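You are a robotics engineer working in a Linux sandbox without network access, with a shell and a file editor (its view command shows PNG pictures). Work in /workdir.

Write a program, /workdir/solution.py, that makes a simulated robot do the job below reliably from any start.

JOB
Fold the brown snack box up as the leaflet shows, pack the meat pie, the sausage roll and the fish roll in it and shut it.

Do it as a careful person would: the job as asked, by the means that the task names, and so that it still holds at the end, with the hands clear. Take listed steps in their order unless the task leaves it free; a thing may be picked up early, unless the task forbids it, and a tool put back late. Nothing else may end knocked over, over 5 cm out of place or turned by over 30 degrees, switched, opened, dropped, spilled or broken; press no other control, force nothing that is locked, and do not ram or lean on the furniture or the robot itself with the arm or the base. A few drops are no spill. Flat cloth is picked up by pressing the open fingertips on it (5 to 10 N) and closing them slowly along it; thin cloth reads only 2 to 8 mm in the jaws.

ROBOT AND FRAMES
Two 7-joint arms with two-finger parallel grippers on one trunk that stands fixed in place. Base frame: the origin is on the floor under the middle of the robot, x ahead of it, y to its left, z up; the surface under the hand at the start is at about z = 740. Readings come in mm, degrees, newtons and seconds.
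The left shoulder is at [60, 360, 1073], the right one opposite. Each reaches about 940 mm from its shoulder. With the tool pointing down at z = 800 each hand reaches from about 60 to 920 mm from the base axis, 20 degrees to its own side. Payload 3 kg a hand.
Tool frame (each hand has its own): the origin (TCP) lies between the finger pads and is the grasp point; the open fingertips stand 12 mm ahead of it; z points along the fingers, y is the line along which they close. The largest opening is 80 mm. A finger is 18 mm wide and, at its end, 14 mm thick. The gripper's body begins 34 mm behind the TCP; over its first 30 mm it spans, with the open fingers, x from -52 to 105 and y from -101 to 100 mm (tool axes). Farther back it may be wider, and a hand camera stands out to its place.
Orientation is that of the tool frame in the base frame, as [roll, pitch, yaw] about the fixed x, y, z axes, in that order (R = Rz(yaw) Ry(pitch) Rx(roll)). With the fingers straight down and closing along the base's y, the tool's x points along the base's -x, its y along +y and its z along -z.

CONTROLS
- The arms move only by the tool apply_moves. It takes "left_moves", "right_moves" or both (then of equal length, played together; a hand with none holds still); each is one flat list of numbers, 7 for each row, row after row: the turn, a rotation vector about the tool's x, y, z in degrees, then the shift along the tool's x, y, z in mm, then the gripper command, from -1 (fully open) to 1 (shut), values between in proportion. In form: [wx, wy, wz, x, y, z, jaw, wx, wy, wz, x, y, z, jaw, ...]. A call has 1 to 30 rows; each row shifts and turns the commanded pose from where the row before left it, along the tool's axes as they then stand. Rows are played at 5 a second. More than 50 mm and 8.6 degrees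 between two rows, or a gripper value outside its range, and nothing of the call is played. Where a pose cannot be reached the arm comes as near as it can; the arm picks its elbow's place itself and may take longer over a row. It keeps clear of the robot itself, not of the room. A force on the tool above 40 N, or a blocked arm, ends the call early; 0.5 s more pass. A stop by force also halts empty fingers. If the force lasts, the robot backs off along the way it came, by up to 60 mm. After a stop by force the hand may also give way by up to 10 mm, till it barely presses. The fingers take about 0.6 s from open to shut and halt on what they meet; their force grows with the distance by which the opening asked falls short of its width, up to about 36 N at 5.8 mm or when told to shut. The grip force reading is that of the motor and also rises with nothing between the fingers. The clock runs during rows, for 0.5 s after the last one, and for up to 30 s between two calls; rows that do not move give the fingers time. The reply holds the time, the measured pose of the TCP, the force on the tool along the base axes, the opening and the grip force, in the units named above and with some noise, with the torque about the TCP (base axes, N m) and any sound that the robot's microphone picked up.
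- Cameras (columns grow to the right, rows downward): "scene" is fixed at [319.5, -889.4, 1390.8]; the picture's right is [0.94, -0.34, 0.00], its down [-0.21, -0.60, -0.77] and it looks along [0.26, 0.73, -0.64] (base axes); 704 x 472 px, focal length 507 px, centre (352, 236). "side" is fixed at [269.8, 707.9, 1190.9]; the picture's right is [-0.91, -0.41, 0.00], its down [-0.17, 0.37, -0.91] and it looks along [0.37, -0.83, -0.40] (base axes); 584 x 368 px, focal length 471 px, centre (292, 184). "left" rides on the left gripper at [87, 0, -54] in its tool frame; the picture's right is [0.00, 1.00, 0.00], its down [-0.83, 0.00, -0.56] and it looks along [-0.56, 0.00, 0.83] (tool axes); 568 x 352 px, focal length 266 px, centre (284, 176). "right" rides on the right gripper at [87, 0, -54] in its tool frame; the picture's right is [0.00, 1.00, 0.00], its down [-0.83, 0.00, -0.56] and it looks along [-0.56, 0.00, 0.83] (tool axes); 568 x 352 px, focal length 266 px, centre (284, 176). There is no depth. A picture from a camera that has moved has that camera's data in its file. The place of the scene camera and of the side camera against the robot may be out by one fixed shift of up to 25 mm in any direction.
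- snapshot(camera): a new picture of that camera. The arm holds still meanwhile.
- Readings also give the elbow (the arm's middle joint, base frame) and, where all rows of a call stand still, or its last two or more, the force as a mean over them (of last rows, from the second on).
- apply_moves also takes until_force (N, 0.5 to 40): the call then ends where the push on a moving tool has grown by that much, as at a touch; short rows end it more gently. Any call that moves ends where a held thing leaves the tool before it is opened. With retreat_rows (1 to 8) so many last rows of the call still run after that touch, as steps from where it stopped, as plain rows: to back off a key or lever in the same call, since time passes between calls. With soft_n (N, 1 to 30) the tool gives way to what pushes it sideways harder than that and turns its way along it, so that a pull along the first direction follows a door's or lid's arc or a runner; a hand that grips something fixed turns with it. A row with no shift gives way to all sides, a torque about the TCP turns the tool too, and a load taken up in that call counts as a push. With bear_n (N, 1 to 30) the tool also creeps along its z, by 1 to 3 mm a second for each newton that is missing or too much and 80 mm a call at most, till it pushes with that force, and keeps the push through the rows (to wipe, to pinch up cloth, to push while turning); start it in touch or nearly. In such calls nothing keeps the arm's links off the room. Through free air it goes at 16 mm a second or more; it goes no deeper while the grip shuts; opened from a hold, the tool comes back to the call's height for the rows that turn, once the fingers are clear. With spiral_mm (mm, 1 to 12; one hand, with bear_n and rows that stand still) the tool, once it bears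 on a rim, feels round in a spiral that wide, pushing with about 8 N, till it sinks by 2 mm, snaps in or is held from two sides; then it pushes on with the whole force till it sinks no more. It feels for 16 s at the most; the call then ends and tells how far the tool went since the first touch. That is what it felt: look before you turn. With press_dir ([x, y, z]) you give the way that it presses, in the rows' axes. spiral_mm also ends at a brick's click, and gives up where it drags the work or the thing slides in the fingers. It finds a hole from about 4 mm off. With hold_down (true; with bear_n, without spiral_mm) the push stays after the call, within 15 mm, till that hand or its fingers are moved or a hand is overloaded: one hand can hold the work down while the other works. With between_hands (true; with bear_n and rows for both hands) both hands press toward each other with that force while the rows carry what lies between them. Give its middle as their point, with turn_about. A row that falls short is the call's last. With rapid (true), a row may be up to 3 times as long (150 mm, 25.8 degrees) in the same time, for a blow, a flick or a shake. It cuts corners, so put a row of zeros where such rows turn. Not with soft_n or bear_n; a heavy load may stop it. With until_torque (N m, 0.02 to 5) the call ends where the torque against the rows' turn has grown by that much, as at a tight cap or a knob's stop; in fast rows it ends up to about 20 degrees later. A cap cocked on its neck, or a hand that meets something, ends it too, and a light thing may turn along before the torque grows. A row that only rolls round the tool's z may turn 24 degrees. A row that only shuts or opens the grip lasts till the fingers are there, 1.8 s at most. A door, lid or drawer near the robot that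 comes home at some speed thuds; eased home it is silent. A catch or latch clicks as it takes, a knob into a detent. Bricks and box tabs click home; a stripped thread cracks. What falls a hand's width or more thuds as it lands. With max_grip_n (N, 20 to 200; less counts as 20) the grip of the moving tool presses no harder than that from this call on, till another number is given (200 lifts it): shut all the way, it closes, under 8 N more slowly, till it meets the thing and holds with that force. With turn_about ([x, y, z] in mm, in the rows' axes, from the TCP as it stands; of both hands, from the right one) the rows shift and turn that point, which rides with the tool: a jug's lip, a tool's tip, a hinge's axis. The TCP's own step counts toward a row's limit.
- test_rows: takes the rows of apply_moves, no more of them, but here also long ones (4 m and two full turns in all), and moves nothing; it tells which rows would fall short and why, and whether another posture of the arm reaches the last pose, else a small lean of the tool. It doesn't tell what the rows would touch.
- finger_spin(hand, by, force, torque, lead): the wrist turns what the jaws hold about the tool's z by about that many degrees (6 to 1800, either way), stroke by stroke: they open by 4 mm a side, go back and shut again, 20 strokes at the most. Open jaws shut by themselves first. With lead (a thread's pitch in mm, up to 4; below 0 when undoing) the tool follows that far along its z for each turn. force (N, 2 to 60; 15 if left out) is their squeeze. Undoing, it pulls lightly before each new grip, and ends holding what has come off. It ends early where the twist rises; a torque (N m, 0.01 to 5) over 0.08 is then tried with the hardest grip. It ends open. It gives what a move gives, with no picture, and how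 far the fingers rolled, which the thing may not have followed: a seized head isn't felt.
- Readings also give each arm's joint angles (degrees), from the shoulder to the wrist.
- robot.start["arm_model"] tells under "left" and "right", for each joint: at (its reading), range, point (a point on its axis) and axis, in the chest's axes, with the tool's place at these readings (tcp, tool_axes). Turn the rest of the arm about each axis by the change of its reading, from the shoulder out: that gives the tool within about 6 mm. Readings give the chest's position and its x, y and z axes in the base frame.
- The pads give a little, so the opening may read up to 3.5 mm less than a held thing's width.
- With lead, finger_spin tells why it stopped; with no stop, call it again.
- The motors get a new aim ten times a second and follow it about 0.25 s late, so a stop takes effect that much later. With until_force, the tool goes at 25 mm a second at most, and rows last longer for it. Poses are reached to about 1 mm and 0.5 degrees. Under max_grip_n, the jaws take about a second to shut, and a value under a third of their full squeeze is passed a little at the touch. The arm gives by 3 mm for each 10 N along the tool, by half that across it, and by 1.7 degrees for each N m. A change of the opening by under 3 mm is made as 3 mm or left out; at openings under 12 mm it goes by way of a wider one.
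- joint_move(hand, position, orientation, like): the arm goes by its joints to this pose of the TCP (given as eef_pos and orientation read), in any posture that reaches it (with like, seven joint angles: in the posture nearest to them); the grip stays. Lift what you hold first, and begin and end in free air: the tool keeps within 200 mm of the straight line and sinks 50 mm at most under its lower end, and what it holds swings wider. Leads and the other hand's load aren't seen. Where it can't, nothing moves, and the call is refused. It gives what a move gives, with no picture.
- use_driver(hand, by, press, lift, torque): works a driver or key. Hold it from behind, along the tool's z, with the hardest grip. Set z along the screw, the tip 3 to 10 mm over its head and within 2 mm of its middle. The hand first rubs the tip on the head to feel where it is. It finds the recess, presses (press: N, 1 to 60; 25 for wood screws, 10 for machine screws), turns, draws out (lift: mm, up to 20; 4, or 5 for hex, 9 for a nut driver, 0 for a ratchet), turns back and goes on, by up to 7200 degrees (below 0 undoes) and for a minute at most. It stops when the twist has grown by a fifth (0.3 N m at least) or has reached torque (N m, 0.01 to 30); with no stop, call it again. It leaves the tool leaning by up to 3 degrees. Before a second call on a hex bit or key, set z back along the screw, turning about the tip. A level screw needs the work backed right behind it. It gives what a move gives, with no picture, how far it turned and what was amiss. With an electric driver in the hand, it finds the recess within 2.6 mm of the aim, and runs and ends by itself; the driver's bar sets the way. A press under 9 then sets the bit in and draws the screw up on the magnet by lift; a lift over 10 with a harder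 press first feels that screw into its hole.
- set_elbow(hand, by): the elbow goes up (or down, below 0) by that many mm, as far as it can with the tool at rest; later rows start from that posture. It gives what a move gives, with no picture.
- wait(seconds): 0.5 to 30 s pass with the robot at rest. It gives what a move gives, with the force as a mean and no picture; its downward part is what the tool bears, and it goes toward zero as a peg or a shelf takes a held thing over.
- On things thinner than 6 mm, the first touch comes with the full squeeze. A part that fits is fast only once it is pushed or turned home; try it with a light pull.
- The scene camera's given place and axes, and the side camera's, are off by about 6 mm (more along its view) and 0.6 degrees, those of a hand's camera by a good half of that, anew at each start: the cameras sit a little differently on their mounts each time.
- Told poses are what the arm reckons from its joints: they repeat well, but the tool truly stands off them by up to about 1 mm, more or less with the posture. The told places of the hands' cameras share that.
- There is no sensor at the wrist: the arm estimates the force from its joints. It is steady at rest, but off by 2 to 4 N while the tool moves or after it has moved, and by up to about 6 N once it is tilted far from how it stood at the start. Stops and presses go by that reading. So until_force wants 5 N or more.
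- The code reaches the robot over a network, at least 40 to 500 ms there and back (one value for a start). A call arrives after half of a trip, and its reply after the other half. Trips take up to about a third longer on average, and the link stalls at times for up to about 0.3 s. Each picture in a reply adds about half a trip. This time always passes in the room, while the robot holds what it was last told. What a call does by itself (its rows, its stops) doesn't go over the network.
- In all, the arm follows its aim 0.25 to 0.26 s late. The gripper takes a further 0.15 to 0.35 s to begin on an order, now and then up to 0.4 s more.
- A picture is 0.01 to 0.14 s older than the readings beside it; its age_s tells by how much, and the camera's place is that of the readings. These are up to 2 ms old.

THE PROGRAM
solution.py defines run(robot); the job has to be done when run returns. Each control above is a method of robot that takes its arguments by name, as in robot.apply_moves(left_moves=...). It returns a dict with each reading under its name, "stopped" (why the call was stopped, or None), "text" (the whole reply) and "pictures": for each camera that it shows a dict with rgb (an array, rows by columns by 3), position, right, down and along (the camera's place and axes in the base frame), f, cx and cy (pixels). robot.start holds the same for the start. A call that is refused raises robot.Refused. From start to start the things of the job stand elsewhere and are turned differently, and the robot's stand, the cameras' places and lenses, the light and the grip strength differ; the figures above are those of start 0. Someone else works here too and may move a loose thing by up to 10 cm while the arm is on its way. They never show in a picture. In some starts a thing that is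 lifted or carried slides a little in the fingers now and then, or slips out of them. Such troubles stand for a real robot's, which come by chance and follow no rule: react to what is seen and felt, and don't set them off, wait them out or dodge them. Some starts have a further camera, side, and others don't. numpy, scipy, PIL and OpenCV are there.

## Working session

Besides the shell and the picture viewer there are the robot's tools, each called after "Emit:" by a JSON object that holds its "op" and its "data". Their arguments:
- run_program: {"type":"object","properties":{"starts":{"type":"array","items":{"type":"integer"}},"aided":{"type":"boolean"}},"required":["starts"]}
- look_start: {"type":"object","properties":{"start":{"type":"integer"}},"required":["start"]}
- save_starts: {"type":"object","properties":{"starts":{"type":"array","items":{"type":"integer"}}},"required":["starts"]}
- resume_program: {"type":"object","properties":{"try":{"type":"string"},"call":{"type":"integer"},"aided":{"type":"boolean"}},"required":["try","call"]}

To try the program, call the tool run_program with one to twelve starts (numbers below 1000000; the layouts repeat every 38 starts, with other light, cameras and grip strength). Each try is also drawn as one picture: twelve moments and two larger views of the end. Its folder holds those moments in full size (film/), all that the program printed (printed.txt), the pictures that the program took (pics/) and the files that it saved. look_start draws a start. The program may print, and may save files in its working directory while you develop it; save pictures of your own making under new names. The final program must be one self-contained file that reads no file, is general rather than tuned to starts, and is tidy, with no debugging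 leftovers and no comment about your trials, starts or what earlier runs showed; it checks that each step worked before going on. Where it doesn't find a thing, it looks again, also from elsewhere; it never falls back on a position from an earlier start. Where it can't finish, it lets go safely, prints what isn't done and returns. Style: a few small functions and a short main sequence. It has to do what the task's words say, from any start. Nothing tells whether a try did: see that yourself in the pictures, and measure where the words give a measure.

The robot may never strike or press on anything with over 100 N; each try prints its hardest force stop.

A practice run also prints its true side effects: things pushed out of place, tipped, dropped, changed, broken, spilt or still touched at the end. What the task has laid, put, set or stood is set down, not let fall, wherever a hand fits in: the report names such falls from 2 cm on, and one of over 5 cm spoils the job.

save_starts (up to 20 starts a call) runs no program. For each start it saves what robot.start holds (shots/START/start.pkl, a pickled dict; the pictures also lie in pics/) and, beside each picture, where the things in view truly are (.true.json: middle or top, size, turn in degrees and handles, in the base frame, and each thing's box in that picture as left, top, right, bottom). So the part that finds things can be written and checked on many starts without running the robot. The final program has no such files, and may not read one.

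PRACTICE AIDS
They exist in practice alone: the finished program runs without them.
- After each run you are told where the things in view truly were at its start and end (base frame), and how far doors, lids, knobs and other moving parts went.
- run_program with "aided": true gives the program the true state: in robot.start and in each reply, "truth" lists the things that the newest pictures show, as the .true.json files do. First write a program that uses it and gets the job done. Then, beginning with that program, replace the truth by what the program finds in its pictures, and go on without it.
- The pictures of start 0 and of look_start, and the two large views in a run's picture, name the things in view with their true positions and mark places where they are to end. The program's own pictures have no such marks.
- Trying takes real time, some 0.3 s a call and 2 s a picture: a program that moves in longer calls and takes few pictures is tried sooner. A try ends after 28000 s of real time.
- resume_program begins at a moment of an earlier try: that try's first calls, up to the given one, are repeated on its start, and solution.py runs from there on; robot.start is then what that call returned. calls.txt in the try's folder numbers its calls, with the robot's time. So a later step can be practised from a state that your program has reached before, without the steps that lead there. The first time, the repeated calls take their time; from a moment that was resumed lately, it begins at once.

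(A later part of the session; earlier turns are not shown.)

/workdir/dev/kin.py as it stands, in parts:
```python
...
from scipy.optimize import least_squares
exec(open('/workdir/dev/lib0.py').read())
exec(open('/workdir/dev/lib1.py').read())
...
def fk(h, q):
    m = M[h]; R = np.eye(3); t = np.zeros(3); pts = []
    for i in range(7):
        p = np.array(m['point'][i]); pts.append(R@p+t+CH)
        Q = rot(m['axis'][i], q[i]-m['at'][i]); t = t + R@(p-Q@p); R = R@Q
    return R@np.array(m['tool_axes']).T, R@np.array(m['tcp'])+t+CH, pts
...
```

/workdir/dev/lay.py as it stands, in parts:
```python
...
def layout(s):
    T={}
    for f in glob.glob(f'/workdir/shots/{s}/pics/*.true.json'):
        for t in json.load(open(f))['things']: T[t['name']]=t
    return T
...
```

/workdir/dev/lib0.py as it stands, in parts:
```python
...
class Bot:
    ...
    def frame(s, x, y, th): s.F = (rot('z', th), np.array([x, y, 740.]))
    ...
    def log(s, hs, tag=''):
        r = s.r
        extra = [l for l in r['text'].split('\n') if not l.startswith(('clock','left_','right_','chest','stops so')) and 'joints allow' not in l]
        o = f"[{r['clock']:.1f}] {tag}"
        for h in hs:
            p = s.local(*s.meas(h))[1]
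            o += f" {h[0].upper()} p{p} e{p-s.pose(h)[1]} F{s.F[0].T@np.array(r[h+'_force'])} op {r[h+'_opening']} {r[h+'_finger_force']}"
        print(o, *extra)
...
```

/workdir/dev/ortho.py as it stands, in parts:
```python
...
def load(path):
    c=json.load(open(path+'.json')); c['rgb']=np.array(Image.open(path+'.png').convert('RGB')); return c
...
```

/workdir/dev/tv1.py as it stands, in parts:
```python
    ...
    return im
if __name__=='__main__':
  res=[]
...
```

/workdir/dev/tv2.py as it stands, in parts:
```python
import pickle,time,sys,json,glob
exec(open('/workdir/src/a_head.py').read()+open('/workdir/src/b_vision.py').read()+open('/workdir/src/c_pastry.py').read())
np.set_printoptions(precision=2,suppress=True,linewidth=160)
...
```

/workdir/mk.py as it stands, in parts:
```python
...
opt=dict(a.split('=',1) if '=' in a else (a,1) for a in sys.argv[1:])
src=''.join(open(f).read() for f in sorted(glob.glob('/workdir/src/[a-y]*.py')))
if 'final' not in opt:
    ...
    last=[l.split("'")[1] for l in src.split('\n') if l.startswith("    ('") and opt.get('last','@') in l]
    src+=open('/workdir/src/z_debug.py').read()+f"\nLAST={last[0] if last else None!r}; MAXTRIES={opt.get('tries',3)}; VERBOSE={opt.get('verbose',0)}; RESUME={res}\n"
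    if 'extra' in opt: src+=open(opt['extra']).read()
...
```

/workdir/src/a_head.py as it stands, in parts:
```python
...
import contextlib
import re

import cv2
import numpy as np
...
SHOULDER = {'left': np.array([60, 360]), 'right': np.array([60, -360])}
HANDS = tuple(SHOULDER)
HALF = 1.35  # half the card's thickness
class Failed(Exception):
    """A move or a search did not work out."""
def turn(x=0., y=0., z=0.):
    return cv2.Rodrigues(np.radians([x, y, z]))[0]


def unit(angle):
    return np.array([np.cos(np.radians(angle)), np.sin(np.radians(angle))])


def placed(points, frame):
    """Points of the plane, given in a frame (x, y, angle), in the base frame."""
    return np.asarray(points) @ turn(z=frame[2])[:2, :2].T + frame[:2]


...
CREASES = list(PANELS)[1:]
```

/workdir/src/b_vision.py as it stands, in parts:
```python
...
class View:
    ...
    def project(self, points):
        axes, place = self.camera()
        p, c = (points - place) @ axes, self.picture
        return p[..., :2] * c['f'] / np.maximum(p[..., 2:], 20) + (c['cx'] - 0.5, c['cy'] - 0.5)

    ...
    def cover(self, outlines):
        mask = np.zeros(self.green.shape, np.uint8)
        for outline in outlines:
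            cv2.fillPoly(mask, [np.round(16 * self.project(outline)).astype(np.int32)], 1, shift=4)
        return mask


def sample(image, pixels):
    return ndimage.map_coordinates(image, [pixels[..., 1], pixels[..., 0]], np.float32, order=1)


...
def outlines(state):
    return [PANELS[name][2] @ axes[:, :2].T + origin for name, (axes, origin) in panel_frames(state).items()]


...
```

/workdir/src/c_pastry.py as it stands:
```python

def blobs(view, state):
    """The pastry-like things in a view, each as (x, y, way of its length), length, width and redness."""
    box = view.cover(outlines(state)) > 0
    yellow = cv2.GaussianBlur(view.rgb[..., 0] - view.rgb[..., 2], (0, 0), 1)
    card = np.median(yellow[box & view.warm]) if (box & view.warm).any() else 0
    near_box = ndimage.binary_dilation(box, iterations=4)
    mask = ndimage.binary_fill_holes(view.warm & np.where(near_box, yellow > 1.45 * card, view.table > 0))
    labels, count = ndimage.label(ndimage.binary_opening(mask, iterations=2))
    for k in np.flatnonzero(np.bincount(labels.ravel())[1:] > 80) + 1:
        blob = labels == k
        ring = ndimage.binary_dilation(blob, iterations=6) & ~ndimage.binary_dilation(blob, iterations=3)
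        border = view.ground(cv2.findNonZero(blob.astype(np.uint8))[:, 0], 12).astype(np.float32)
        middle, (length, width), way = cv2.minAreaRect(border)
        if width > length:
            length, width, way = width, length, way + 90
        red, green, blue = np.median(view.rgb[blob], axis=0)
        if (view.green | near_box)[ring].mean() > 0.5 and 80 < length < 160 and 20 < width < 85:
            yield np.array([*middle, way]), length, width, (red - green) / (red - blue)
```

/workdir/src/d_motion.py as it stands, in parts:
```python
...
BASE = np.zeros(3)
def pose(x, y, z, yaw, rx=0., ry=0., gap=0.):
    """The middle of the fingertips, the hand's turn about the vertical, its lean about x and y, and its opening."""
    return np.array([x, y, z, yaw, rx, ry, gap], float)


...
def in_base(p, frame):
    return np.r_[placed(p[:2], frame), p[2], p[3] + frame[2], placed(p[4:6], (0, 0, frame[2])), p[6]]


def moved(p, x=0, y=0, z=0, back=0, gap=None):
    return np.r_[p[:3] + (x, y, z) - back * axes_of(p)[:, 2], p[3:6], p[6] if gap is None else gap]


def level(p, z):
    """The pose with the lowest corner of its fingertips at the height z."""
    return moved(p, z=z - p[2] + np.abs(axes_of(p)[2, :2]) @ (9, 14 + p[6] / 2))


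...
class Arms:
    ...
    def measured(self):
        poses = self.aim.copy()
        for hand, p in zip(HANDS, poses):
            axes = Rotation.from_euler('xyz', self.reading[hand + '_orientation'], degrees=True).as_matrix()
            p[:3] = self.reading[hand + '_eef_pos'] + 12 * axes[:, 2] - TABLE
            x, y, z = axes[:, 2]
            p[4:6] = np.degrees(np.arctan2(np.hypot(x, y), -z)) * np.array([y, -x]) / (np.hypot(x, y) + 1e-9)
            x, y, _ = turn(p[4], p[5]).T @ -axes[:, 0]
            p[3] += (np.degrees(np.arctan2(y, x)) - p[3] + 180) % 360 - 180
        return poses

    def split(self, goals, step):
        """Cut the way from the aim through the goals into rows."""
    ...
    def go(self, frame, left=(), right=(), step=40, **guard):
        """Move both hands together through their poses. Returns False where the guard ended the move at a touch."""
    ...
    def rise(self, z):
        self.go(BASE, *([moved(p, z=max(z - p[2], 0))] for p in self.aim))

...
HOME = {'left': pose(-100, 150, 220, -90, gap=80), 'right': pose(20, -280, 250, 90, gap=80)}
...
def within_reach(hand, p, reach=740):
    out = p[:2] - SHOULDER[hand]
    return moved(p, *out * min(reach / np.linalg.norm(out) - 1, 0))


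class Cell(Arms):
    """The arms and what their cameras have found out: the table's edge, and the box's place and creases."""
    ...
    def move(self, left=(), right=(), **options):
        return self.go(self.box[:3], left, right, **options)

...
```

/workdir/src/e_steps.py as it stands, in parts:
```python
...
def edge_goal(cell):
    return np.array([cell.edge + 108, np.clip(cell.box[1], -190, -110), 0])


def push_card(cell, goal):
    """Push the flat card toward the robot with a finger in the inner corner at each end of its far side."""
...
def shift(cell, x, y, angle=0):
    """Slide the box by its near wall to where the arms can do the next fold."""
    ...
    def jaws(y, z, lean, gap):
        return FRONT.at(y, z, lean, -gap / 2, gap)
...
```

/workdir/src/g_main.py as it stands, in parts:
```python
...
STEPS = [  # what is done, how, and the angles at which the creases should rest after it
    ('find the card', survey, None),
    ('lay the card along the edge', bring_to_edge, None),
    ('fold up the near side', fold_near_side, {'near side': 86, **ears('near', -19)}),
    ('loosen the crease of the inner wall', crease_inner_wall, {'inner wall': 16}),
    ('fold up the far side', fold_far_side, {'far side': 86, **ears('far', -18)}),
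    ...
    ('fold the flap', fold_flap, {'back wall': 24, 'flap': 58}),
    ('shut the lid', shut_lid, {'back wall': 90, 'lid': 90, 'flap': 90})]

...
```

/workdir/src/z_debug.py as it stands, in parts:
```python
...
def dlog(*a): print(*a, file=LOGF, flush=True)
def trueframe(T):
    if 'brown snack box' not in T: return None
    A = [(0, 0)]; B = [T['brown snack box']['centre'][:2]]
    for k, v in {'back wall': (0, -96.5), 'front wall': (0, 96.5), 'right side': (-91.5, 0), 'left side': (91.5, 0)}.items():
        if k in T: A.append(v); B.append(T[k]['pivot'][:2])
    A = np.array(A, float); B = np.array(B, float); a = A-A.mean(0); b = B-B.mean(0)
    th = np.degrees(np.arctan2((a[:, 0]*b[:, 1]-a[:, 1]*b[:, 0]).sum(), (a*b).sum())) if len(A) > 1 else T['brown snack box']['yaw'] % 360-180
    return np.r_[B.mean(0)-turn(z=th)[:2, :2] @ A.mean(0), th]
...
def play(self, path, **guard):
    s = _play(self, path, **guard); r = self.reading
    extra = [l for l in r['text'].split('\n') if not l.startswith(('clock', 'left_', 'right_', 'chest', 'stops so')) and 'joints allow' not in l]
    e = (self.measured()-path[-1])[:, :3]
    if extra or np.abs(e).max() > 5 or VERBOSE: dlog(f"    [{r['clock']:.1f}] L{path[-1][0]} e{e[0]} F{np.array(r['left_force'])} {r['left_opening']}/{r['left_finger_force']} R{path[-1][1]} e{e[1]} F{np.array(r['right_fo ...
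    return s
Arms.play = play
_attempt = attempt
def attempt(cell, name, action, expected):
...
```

```bash
cd /workdir; python - <<'E'
s=open('src/c_pastry.py').read()
s='''

def blobs(view, state):
    """The pastry-like things in a view, each as its place (x, y, way of its length) and its width."""
    box = view.cover(outlines(state)) > 0
    yellow = cv2.GaussianBlur(view.rgb[..., 0] - view.rgb[..., 2], (0, 0), 1)
    card = np.median(yellow[box & view.warm]) if (box & view.warm).any() else 0
    near_box = ndimage.binary_dilation(box, iterations=4)
    mask = ndimage.binary_fill_holes(view.warm & np.where(near_box, yellow > 1.45 * card, view.table > 0))
    labels, _ = ndimage.label(ndimage.binary_opening(mask, iterations=2))
    found = []
    for k in np.flatnonzero(np.bincount(labels.ravel())[1:] > 80) + 1:
        blob = labels == k
        ring = ndimage.binary_dilation(blob, iterations=6) & ~ndimage.binary_dilation(blob, iterations=3)
        middle, (length, width), way = cv2.minAreaRect(view.ground(np.argwhere(blob)[:, ::-1], 12).astype(np.float32))
        if width > length:
            length, width, way = width, length, way + 90
        if (view.green | near_box)[ring].mean() > 0.5 and 80 < length < 160 and 20 < width < 85:
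            found.append((np.array([*middle, (way + 90) % 180 - 90]), width))
    return found
'''
open('src/c_pastry.py','w').write(s)
s=open('src/f_pack.py').read()
s='''

# ---------------------------------------------------------------- pastries

PASTRIES = {  # width, the opening that holds it without a dent, and its place in the box
    'meat pie': (57, 50, (-37, 19, 90)),
    'sausage roll': (38, 35, (46, 19, 90)),
    'fish roll': (30, 27, (9, -60, 0))}


def footprint(place, length=115, width=55):
    return placed(np.mgrid[-0.5:0.5:11j, -0.5:0.5:9j].reshape(2, -1).T * (length, width), place)


def offset(place, other):
    """How far the other place is off: along, across and turned."""
    return np.abs([*placed(other[:2] - place[:2], (0, 0, -place[2])), (other[2] - place[2] + 90) % 180 - 90])


def grasp_at(place, gap):
    """The grasp in a pastry's frame. Far from the shoulder the hand has to lean back to get there."""
    x, y = SHOULDER['left'] - place[:2]
    lean = np.degrees(np.arcsin(np.clip((np.hypot(x, y) - 790) / 219, 0, 0.4)))
    grasp = pose(0, 0, 6, 0, *lean * unit(np.degrees(np.arctan2(y, x)) - place[2] + 90), gap)
    return max(grasp, level(grasp, 1), key=lambda p: p[2])


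def vantage_views(cell):
    for x, y in ((0, 250), (60, 450), (0, 0), (200, 250)):
        cell.rise(130)
        cell.go(BASE, [pose(cell.edge + x, y, 380, 0, gap=80)] * 2)
        yield cell.view('left')


def sight(cell, place):
    """The kind and place of the pastry nearest to where one is expected."""
    seen = [blob for blob in blobs(cell.view('left'), cell.box) if np.linalg.norm(blob[0][:2] - place[:2]) < 130]
    if not seen:
        return None, place
    found, width = min(seen, key=lambda blob: np.linalg.norm(blob[0][:2] - place[:2]))
    found[2] = place[2] + (found[2] - place[2] + 90) % 180 - 90
    return min(PASTRIES, key=lambda kind: abs(PASTRIES[kind][0] + 2 - width)), found


def close_in(cell, place, kinds):
    """Come down over a pastry of one of these kinds, aiming anew till it is seen right under the open jaws."""
    for _ in range(4):
        cell.go(place, [level(grasp_at(place, 80), 150)] * 2)
        kind, found = sight(cell, place)
        if kind not in kinds:
            break
        if (offset(place, found) < (30, 30, 20)).all():
            grasp = grasp_at(found, PASTRIES[kind][0] + 18)
            cell.go(found, [level(grasp, 110), level(grasp, 62)])
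            cell.go(found, [level(grasp, 42)] * 2, until_force=6)
            check, place = sight(cell, found)
            cell.go(found, [level(grasp, 42)])
            if check and (offset(found, place) < (14, 6, 8)).all():
                return kind, (found + place) / 2
            cell.rise(130)
        else:
            place = found
    return None, place


def expect_hold(cell, kind):
    if cell.reading['left_finger_force'] < 0.45:
        raise Failed(f'the {kind} is not in the fingers')


def carry(cell, kind, place, goal, height, floor):
    """Take a pastry from under the jaws, carry it at this height and set it down on a floor of that height."""
    width, gap, _ = PASTRIES[kind]
    grasp = grasp_at(place, width + 18)
    if not cell.go(place, [level(grasp, 42), grasp, grasp], until_force=6):
        if cell.aim[0, 2] > grasp[2] + 7:
            raise Failed(f'something is in the way beside the {kind}')
        grasp[2] = cell.aim[0, 2] + 1.5
    grasp[6] = gap
    cell.go(place, [grasp])
    expect_hold(cell, kind)
    cell.go(place, [moved(grasp, z=z) for z in (3, 8, 16, height)], step=15)
    expect_hold(cell, kind)
    frames = np.linspace(place, goal, int(max(np.abs(goal - place) / (18, 18, 5))) + 2)
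    cell.go(BASE, [in_base(moved(grasp, z=height), frame) for frame in frames])
    expect_hold(cell, kind)
    cell.go(goal, [moved(grasp, z=floor + 2)], until_force=6)
    loose = moved(cell.aim[0], gap=width + 7)
    cell.go(BASE, [loose, loose, level(loose, 80)], step=20)


def work_zone(cell):
    """The part of the table that the card and the hands go over while the box is folded."""
    far = max(500, cell.edge + 105) + 210
    card = np.vstack(outlines(cell.box))[:, :2]
    corners = [(300, -600), (far, -600), (far, 150), (300, 150), placed((125, 195), cell.box[:3])]
    return cv2.convexHull(np.vstack([card, corners]).astype(np.float32))


def in_the_way(place, zone, margin):
    near = max(cv2.pointPolygonTest(zone, point.tolist(), True) for point in footprint(place)) > -margin
    return near or np.linalg.norm(place[:2] - SHOULDER['left']) > 815 - 2 * margin


def parking_spot(view, place, zone):
    spots = np.insert(np.mgrid[400:880:12, 0:660:12].reshape(2, -1).T, 2, np.copysign(90, place[2]), axis=1)
    for spot in spots[np.linalg.norm(spots[:, :2] - place[:2], axis=1).argsort()]:
        ground = np.insert(footprint(spot, 140, 112), 2, 0, axis=1)
        if sample(view.green, view.project(ground)).min() > 0.5 and not in_the_way(spot, zone, 38):
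            return spot.astype(float)
    raise Failed('there is no free spot on the table')


def clear_table(cell):
    """Set aside the pastries that lie where the card has to go, or too far off to be packed with the hand upright."""
    zone = work_zone(cell)
    for _ in range(7):
        for view in vantage_views(cell):
            places = [place for place, _ in blobs(view, cell.box)]
            if len(places) >= len(PASTRIES):
                break
        blocking = [place for place in places if in_the_way(place, zone, 18)]
        if not blocking:
            return
        kind, place = close_in(cell, max(blocking, key=lambda place: place[1]), PASTRIES)
        if kind:
            carry(cell, kind, place, parking_spot(view, place, zone), 33, 0)
    raise Failed('a pastry is still in the way')


def fetch(cell, kind):
    for view in vantage_views(cell):
        for place, _ in sorted(blobs(view, cell.box), key=lambda blob: abs(blob[1] - PASTRIES[kind][0] - 4)):
            found, place = close_in(cell, place, [kind])
            if found:
                return place
    raise Failed(f'the {kind} is not to be seen')


def pack(cell, kind):
    shift(cell, max(500, cell.edge + 105), -25)
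    cell.move(right=[pose(20, -420, 250, 90, gap=80)])
    place = fetch(cell, kind)
    x, y, angle = PASTRIES[kind][2]
    slot = np.r_[placed((x, y), cell.box[:3]), cell.box[2] + np.copysign(angle, place[2])]
    carry(cell, kind, place, slot, 68, 2 * HALF)
    cell.go(slot, [pose(0, 0, 150, 0, gap=80)] * 2)
    seen, place = sight(cell, slot)
    if seen != kind or (offset(slot, place) > (12, 8, 12)).any():
        raise Failed(f'the {kind} does not lie in its place')
'''+s
open('src/f_pack.py','w').write(s)
s=open('src/g_main.py').read()
s=s.replace("""    ('lay the card""","""    ('clear the table', clear_table, None),
    ('lay the card""").replace("""    ('shut the lid'""","""    ('pack the meat pie', partial(pack, kind='meat pie'), None),
    ('pack the sausage roll', partial(pack, kind='sausage roll'), None),
    ('pack the fish roll', partial(pack, kind='fish roll'), {}),
    ('shut the lid'""")
open('src/g_main.py','w').write(s)
s=open('src/a_head.py').read().replace("import re\n","import re\nfrom functools import partial\n"); open('src/a_head.py','w').write(s)
s=open('src/z_debug.py').read().replace("_attempt = attempt","""_sight = sight
def sight(cell, place):
    TRUTH.clear(); k, p = _sight(cell, place); t = TRUTH.get(k)
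    dlog(f"  [{cell.reading['clock']:.0f}] sight z={cell.aim[0,2]:.0f} {k} {p} off {offset(place, p)}", t and f"err {placed(p[:2]-t['centre'][:2], (0,0,-cell.aim[0,3]))} {(p[2]-t['yaw']+90)%180-90:.0f}")
    return k, p
_eh = expect_hold
def expect_hold(cell, kind):
    dlog('    hold', kind, cell.reading['left_opening'], cell.reading['left_finger_force'], cell.aim[0]); _eh(cell, kind)
_attempt = attempt""")
open('src/z_debug.py','w').write(s)
E
python mk.py last="near side" tries=1
cat > dev/mock.py <<'E'
# offline: kinematic mock with saved pictures, to catch code errors
import pickle,sys,numpy as np
src=''.join(open(f).read() for f in sorted(__import__('glob').glob('/workdir/src/[a-y]*.py'))); exec(src)
class Mock:
    class Refused(Exception): pass
    def __init__(s,start):
        s.start=pickle.load(open(f'/workdir/shots/{start}/start.pkl','rb')); s.t=0; s.log=[]
        s.P={h:(Rotation.from_euler('xyz',s.start[h+'_orientation'],degrees=True).as_matrix(),np.array(s.start[h+'_eef_pos'],float)) for h in HANDS}
    def reply(s):
        r={'stopped':None,'text':'heard: click, click','clock':s.t}
        for h in HANDS: r.update({h+'_eef_pos':s.P[h][1].tolist(),h+'_orientation':Rotation.from_matrix(s.P[h][0]).as_euler('xyz',degrees=True).tolist(),h+'_opening':2.7,h+'_finger_force':2})
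        return r
    def apply_moves(s,left_moves,right_moves,**k):
        for h,m in zip(HANDS,(left_moves,right_moves)):
            m=np.reshape(m,(-1,7)); assert len(m)<=30
            for r in m:
                assert np.linalg.norm(r[:3])<8.6 and np.linalg.norm(r[3:6])<50,r
                R,p=s.P[h]; s.P[h]=(R@turn(*r[:3]),p+R@r[3:6]); s.log.append((STEP,h,*s.P[h]))
        s.t+=0.2*len(m)+0.75; return s.reply()
    def joint_move(s,hand,position,orientation,like):
        s.P[hand]=(Rotation.from_euler('xyz',orientation,degrees=True).as_matrix(),np.array(position)); s.t+=5; return s.reply()
def play(edge,box):
    global STEP
    m=Mock(18); c=Cell(m); c.edge=edge; c.box[:3]=box
    def look(expected=None):
        c.rise(130); c.go(BASE,*([within_reach(h,in_base(HOME[h],c.box[:3]))]*2 for h in HANDS))
        for k,v in (expected or {}).items(): c.box[3+CREASES.index(k)]=v
    c.look=look; out=[]
    for STEP,act,exp in STEPS[2:]:
        t=m.t; n=len(m.log)
        if 'pack' in STEP: shift(c,max(500,c.edge+105),-25); continue
        if act is bring_to_edge: g=edge_goal(c); push_card(c,g); c.box[:3]=g
        else: act(c)
        look(exp); d={}
        for h in HANDS:
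            w=[np.linalg.norm(p-207*R[:,2]-[*SHOULDER[h],1073]) for _,k,R,p in m.log[n:] if k==h]; d[h]=(round(min(w)),round(max(w)))
        out.append(f'{STEP[:26]:26} {m.t-t:4.0f}s {d["left"]} {d["right"]}')
    out.append(f'{m.t:.0f}'); return out
if __name__=='__main__':
    for a,b,c in zip(play(380,(546,-108,0)),play(514,(677,-123,16)),play(380,(562,-247,0))): print(a,'|',b[26:],'|',c[26:])
    sys.path.insert(0,'/workdir/dev'); from lay import layout
    E=[int(l.split()[2]) for l in open('/workdir/dev/edges.txt')]; n=[]
    for s in range(38):
        T=layout(s); c=Cell(Mock(18)); c.edge=max(E[s],380); B=T['brown snack box']; c.box[:3]=*B['centre'][:2],B['yaw']%360-180
        z=work_zone(c); n.append(sum(bool(in_the_way(np.r_[T[k]['centre'][:2],T[k]['yaw']],z,18)) for k in PASTRIES))
    print(n,np.mean(n))
E
python dev/mock.py; python - <<'E'
exec(open('/workdir/dev/kin.py').read())
for h in ('left','right'):
    R,p,P=fk(h,M[h]['at']); print([np.round(x) for x in P],p,M[h]['range'])
E
```

```text
1096 lines
lay the card along the edg   14s (470, 621) (468, 549) |    17s (558, 695) (555, 768) |    14s (528, 709) (481, 605)
fold up the near side        30s (470, 588) (297, 469) |    30s (579, 704) (385, 599) |    30s (528, 639) (240, 481)
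loosen the crease of the i   22s (470, 571) (348, 478) |    31s (562, 665) (424, 599) |    31s (479, 579) (354, 481)
fold up the far side         52s (470, 643) (469, 734) |    52s (562, 738) (556, 805) |    52s (479, 651) (476, 739)
turn in the front ears       44s (464, 657) (434, 469) |    44s (557, 751) (515, 556) |    44s (473, 665) (440, 476)
turn in the back ears        44s (470, 535) (342, 553) |    44s (562, 629) (414, 630) |    44s (479, 543) (347, 559)
fold the inner wall          27s (466, 543) (428, 469) |    27s (560, 638) (518, 556) |    27s (474, 552) (436, 476)
raise the front wall         24s (470, 672) (429, 469) |    24s (562, 762) (518, 556) |    24s (479, 681) (436, 476)
roll the inner wall over     25s (470, 588) (429, 469) |    25s (562, 681) (518, 556) |    25s (479, 597) (436, 476)
tuck in the back ears        39s (469, 511) (469, 625) |    40s (516, 601) (547, 675) |    39s (469, 519) (476, 625)
raise the back wall          35s (469, 501) (504, 577) |    35s (516, 546) (557, 625) |    35s (469, 501) (504, 577)
fold the near wing           62s (414, 752) (394, 649) |    62s (450, 791) (444, 699) |    62s (414, 752) (394, 649)
fold the far wing            51s (420, 707) (483, 703) |    51s (455, 750) (549, 770) |    51s (420, 707) (483, 703)
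fold the flap                34s (427, 722) (445, 487) |    34s (483, 766) (513, 551) |    34s (427, 722) (445, 487)
shut the lid                 46s (427, 580) (441, 511) |    46s (526, 691) (560, 616) |    46s (427, 580) (441, 511)
551 |  | 
[2, 3, 2, 3, 0, 2, 3, 1, 3, 0, 0, 0, 2, 0, 0, 2, 3, 0, 2, 2, 2, 2, 3, 1, 1, 1, 3, 0, 2, 2, 1, 2, 1, 2, 1, 3, 2, 3] 1.631578947368421
[array([  60.,  360., 1073.]), array([  60.,  360., 1073.]), array([  86.,  358., 1388.]), array([ 167.,  350., 1381.]), array([ 509.,  316., 1191.]), array([ 509.,  316., 1191.]), array([ 597.,  308., 1084.])] [596.7 307.9 983.7] [[-164.0, 164.0], [-99.0, 99.0], [-164.0, 164.0], [6.0, 174.0], [-164.0, 164.0], [-33.0, 179.0], [-209.0, 119.0]]
[array([  60., -360., 1073.]), array([  60., -360., 1073.]), array([  44., -368., 1388.]), array([ 115., -326., 1393.]), array([ 433., -140., 1257.]), array([ 433., -140., 1257.]), array([ 509.,  -96., 1150.])] [ 509.1  -95.5 1049.7] [[-164.0, 164.0], [-99.0, 99.0], [-164.0, 164.0], [6.0, 174.0], [-164.0, 164.0], [-33.0, 179.0], [-209.0, 119.0]]
```

```bash
cd /workdir; ls; wc -l src/*.py; cat mk.py; cat src/a_head.py src/b_vision.py
```

```text
dev
mk.py
pics
runs
shots
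solution.py
src
start0
   62 src/a_head.py
  168 src/b_vision.py
   20 src/c_pastry.py
  202 src/d_motion.py
  300 src/e_steps.py
  201 src/f_pack.py
   62 src/g_main.py
   78 src/z_debug.py
 1093 total
import sys,glob,pickle,numpy as np
# usage: mk.py [final] [last=STEP] [tries=N] [verbose=1] [resume=RUNDIR:STEP]
opt=dict(a.split('=',1) if '=' in a else (a,1) for a in sys.argv[1:])
src=''.join(open(f).read() for f in sorted(glob.glob('/workdir/src/[a-y]*.py')))
if 'final' not in opt:
    res='None'
    if 'resume' in opt:
        d,st=opt['resume'].split(':'); d=glob.glob(f'/workdir/runs/{d}*')[0]
        S=[s for s in pickle.load(open(d+'/log.pkl','rb'))[1] if st in s[0]][0]
        res=f"({S[0]!r},0,np.array({S[2].tolist()}),{float(S[3])},{{h:np.array(m) for h,m in {({h:m.tolist() for h,m in S[4].items()})}.items()}},np.array({S[5].tolist()}))"
        calls=[l.split() for l in open(d+'/calls.txt') if l[0].isdigit()]
        k=max(i for i,c in enumerate(calls) if float(c[1])<=S[1]+0.06 and c[3]!='snapshot')
        print('try',d.split('/')[-1],'call',calls[k][0],calls[k:k+3])
    last=[l.split("'")[1] for l in src.split('\n') if l.startswith("    ('") and opt.get('last','@') in l]
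    src+=open('/workdir/src/z_debug.py').read()+f"\nLAST={last[0] if last else None!r}; MAXTRIES={opt.get('tries',3)}; VERBOSE={opt.get('verbose',0)}; RESUME={res}\n"
    if 'extra' in opt: src+=open(opt['extra']).read()
open('/workdir/solution.py','w').write(src); compile(src,'solution.py','exec'); print(len(src.split('\n')),'lines')
"""Fold the snack box, pack the three pastries in it and shut it.

Lengths are in mm and angles in degrees; z is the height over the table. Most poses are given in the box's frame:
its origin is the middle of the box's floor, y points to the front wall and x to the side wall far from the robot.
"""
import contextlib
import re
from functools import partial

import cv2
import numpy as np
from scipy import ndimage, optimize
from scipy.spatial.transform import Rotation

TABLE = np.array([0, 0, 740.])
SHOULDER = {'left': np.array([60, 360]), 'right': np.array([60, -360])}
HANDS = tuple(SHOULDER)
HALF = 1.35  # half the card's thickness


class Failed(Exception):
    """A move or a search did not work out."""


def turn(x=0., y=0., z=0.):
    return cv2.Rodrigues(np.radians([x, y, z]))[0]


def unit(angle):
    return np.array([np.cos(np.radians(angle)), np.sin(np.radians(angle))])


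def placed(points, frame):
    """Points of the plane, given in a frame (x, y, angle), in the base frame."""
    return np.asarray(points) @ turn(z=frame[2])[:2, :2].T + frame[:2]


def blank():
    """The cut card. Each panel has a parent, a crease (a point of it and the way across it) and an outline."""
    def whole(half):
        return half + [(-x, y) for x, y in half[::-1]]
    panels = {
        'floor': (None, None, whole([(91.5, 96.5), (91.5, -96.6)])),
        'front wall': ('floor', (0, 96.5, 90), whole([(91.5, 96.5), (91.5, 149.5)])),
        'inner wall': ('front wall', (0, 149.5, 90), whole([(88.5, 149.5), (86, 209), (68, 209), (66, 212), (35, 212),
                                                            (33, 209)])),
        'back wall': ('floor', (0, -96.6, -90), whole([(90, -96.6), (90, -149.6)])),
        'lid': ('back wall', (0, -149.6, -90), whole([(87.1, -149.6), (87.1, -332.6)])),
        'flap': ('lid', (0, -332.6, -90), whole([(81, -332.6), (71, -377)]))}
    for name, s in (('near', -1), ('far', 1)):
        side = [(91.5, 93.2), (144.7, 93.2), (144.7, -93.2), (91.5, -93.2)]
        wing = [(87.1, -155), (100, -159), (112.5, -170), (123, -186), (132, -206), (132, -308), (87.1, -325)]
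        panels[name + ' side'] = ('floor', (91.5 * s, 0, 90 - 90 * s), np.multiply(side, (s, 1)))
        panels[name + ' wing'] = ('lid', (87.1 * s, 0, 90 - 90 * s), np.multiply(wing, (s, 1)))
        for end, e, tip in (('front', 1, 154.3), ('back', -1, 152.6)):
            ear = [(93.5, 93.2), (93.5, tip), (132, tip), (142.7, tip - 19), (142.7, 93.2)]
            panels[f'{name} {end} ear'] = (name + ' side', (0, 93.2 * e, 90 * e), np.multiply(ear, (s, e)))
    return panels


PANELS = blank()
CREASES = list(PANELS)[1:]


# ---------------------------------------------------------------- seeing

class View:
    """A hand camera's picture, sorted into green table and warm-coloured things on it."""

    def __init__(self, hand, picture, mount):
        self.hand, self.picture, self.mount = hand, picture, mount
        self.rgb = picture['rgb'].astype(np.float32)
        smooth = cv2.GaussianBlur(self.rgb, (0, 0), 1)
        red, green, blue = np.moveaxis(smooth / (smooth.sum(2, keepdims=True) + 12), 2, 0)
        self.green = ndimage.binary_opening((green - red > 0.05) & (green - blue > 0.05), iterations=2)
        self.warm = (red - green > 0.03) & (red - blue > 0.11)
        self.table = np.zeros(self.green.shape, np.uint8)
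        if self.green.any():
            cv2.fillConvexPoly(self.table, cv2.convexHull(cv2.findNonZero(self.green.astype(np.uint8))), 1)
        self.votes = (self.warm * self.table - 1. * self.green).astype(np.float32)

    def camera(self):
        axes = np.array([self.picture[k] for k in ('right', 'down', 'along')], float).T
        return axes @ turn(*self.mount[3:]), self.picture['position'] - TABLE + axes @ self.mount[:3]

    def project(self, points):
        axes, place = self.camera()
        p, c = (points - place) @ axes, self.picture
        return p[..., :2] * c['f'] / np.maximum(p[..., 2:], 20) + (c['cx'] - 0.5, c['cy'] - 0.5)

    def ground(self, pixels, z):
        """Where the rays of these pixels meet the height z."""
        axes, place = self.camera()
        c = self.picture
        rays = np.insert((pixels - (c['cx'] - 0.5, c['cy'] - 0.5)) / c['f'], 2, 1, axis=-1) @ axes.T
        return place[:2] + rays[..., :2] * (z - place[2]) / rays[..., 2:]

    def cover(self, outlines):
        mask = np.zeros(self.green.shape, np.uint8)
        for outline in outlines:
            cv2.fillPoly(mask, [np.round(16 * self.project(outline)).astype(np.int32)], 1, shift=4)
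        return mask


def sample(image, pixels):
    return ndimage.map_coordinates(image, [pixels[..., 1], pixels[..., 0]], np.float32, order=1)


def panel_frames(state):
    """Each panel's axes and origin, for a state made of the box's x, y, angle and the angles of its creases."""
    frames = {'floor': (turn(z=state[2]), np.array([state[0], state[1], HALF]))}
    for name, angle in zip(CREASES, state[3:]):
        parent, (x, y, way), _ = PANELS[name]
        axes, origin = frames[parent]
        fold = turn(*unit(way - 90) * angle)
        frames[name] = axes @ fold, origin + axes @ ((x, y, 0) - fold @ (x, y, 0))
    return frames


def outlines(state):
    return [PANELS[name][2] @ axes[:, :2].T + origin for name, (axes, origin) in panel_frames(state).items()]


def rim():
    """Points along all panels' edges: the panel's number, the point, the way along the edge and the way out."""
    rows = []
    for k, (_, _, outline) in enumerate(PANELS.values()):
        outline = np.array(outline, float)
        sense = np.sign(cv2.contourArea(outline.astype(np.float32), True))
        for a, b in zip(outline, np.roll(outline, -1, 0)):
            length = np.linalg.norm(b - a)
            dx, dy = (b - a) / length
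            rows += [(k, *(a + s * np.array([dx, dy])), dx, dy, sense * dy, -sense * dx)
                     for s in np.arange(4, length - 3, 7)]
    rows = np.array(rows)
    return rows[:, 0].astype(int), rows[:, 1:3], rows[:, 3:5], rows[:, 5:]


RIM = rim()


def rim_points(state):
    """The rim in the base frame: points, ways along, ways out and the panels' normals."""
    axes, origins = (np.array(part)[RIM[0]] for part in zip(*panel_frames(state).values()))
    points, along, out = (np.einsum('nij,nj->ni', axes[:, :, :2], part) for part in RIM[1:])
    return points + origins, along, out, axes[:, :, 2]


def match_edges(view, state, reach):
    """Find the card's border with the table near each rim point that the model shows against the table."""
    points, along, out, normals = rim_points(state)
    pixels = view.project(points)
    across = (view.project(points + along) - pixels)[:, ::-1] * (1, -1)
    across /= np.linalg.norm(across, axis=1, keepdims=True) + 1e-9
    across *= np.sign(((view.project(points + out) - pixels) * across).sum(1, keepdims=True))
    faces = HALF * normals * np.sign(((view.project(points + normals) - pixels) * across).sum(1, keepdims=True))
    pixels = view.project(points + faces)
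    free = sample(view.cover(outlines(state)), pixels + 3 * across) < 0.1
    steps = np.arange(-reach - 3, reach + 3.1, 0.5)
    line = pixels[:, None] + steps[:, None] * across[:, None]
    tint = sample(view.rgb[..., 1] - view.rgb[..., 0], line)
    fits = (sample(view.warm, line[:, :-12]) > 0.9) & (sample(view.green, line[:, 12:]) > 0.9)
    fits &= (tint[:, 5:-7] < 0) & (tint[:, 7:-5] > 0)
    cost = np.where(fits, np.abs(steps[6:-6]), np.inf)
    found = np.flatnonzero(free & np.isfinite(cost.min(1)))
    first = cost[found].argmin(1)
    window = tint[found[:, None], first[:, None] + np.arange(13)]
    inside, outside = window[:, :2].mean(1, keepdims=True), window[:, -2:].mean(1, keepdims=True)
    shift = steps[first] - 0.25 + 0.5 * ((outside - window) / (outside - inside + 1e-6)).clip(0, 1).sum(1)
    return found, faces[found], across[found], pixels[found] + shift[:, None] * across[found]


def fit_edges(views, state, slack, calibrate=False):
    """Refine the state (and the cameras' mounts) on the card's borders. Returns it and how many points agree."""
    mounts = list({view.hand: view.mount for view in views}.values()) if calibrate else []
    prior = np.concatenate([state, *mounts])
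    slack = np.concatenate([slack] + [(5, 5, 10, 0.6, 0.6, 0.6)] * len(mounts))

    def misses(values):
        for k, mount in enumerate(mounts):
            mount[:] = values[len(state) + 6 * k:][:6]
        points = rim_points(values[:len(state)])[0]
        return np.concatenate([((view.project(points[found] + faces) - seen) * across).sum(1)
                               for view, (found, faces, across, seen) in zip(views, matches)])

    values = prior.copy()
    for reach in (14, 10, 6, 4, 3, 3):
        matches = [match_edges(view, values[:len(state)], reach) for view in views]
        miss = misses(values)
        slopes = np.array([misses(values + 0.05 * step) - miss for step in np.eye(len(values))]).T / 0.05
        change = np.zeros(len(values))
        for _ in range(4):
            weighted = slopes.T / (1 + ((miss + slopes @ change) * 4 / reach) ** 2)
            change = np.linalg.solve(weighted @ slopes + np.diag(slack ** -2.),
                                     (prior - values) / slack ** 2 - weighted @ miss)
        values += change
        miss = misses(values)
    return values[:len(state)], int((np.abs(miss) < 1).sum())


def overlap(views, state):
    shapes = outlines(state)
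    return sum(float((view.votes * view.cover(shapes)).sum()) for view in views)


def settle(views, state):
    """Shift and turn the model till it covers the most card and the least table."""
    best = overlap(views, state)
    for size in (24, 12, 6, 3):
        steps = np.eye(3, len(state)) * [[size], [size], [size / 4]]
        while True:
            score, trial = max(((overlap(views, state + step), state + step) for step in (*steps, *-steps)),
                               key=lambda pair: pair[0])
            if score <= best:
                break
            best, state = score, trial
    return state


def search(views, state):
    """Try the model everywhere on the table."""
    grid = np.mgrid[400:860:20, -400:200:20].reshape(2, -1).T
    results = []
    for angle in range(-60, 61, 6):
        points, _, out, _ = rim_points(np.r_[0, 0, angle, state[3:]])
        inner = (points - 14 * out)[::6] + np.insert(grid, 2, 0, axis=1)[:, None]
        scores = sum(sample(view.votes, view.project(inner)).sum(1) for view in views)
        results.append((scores.max(), *grid[scores.argmax()], angle))
    trials = [settle(views, np.r_[pose, state[3:]]) for _, *pose in sorted(results)[-3:]]
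    return max(trials, key=lambda trial: overlap(views, trial))
```

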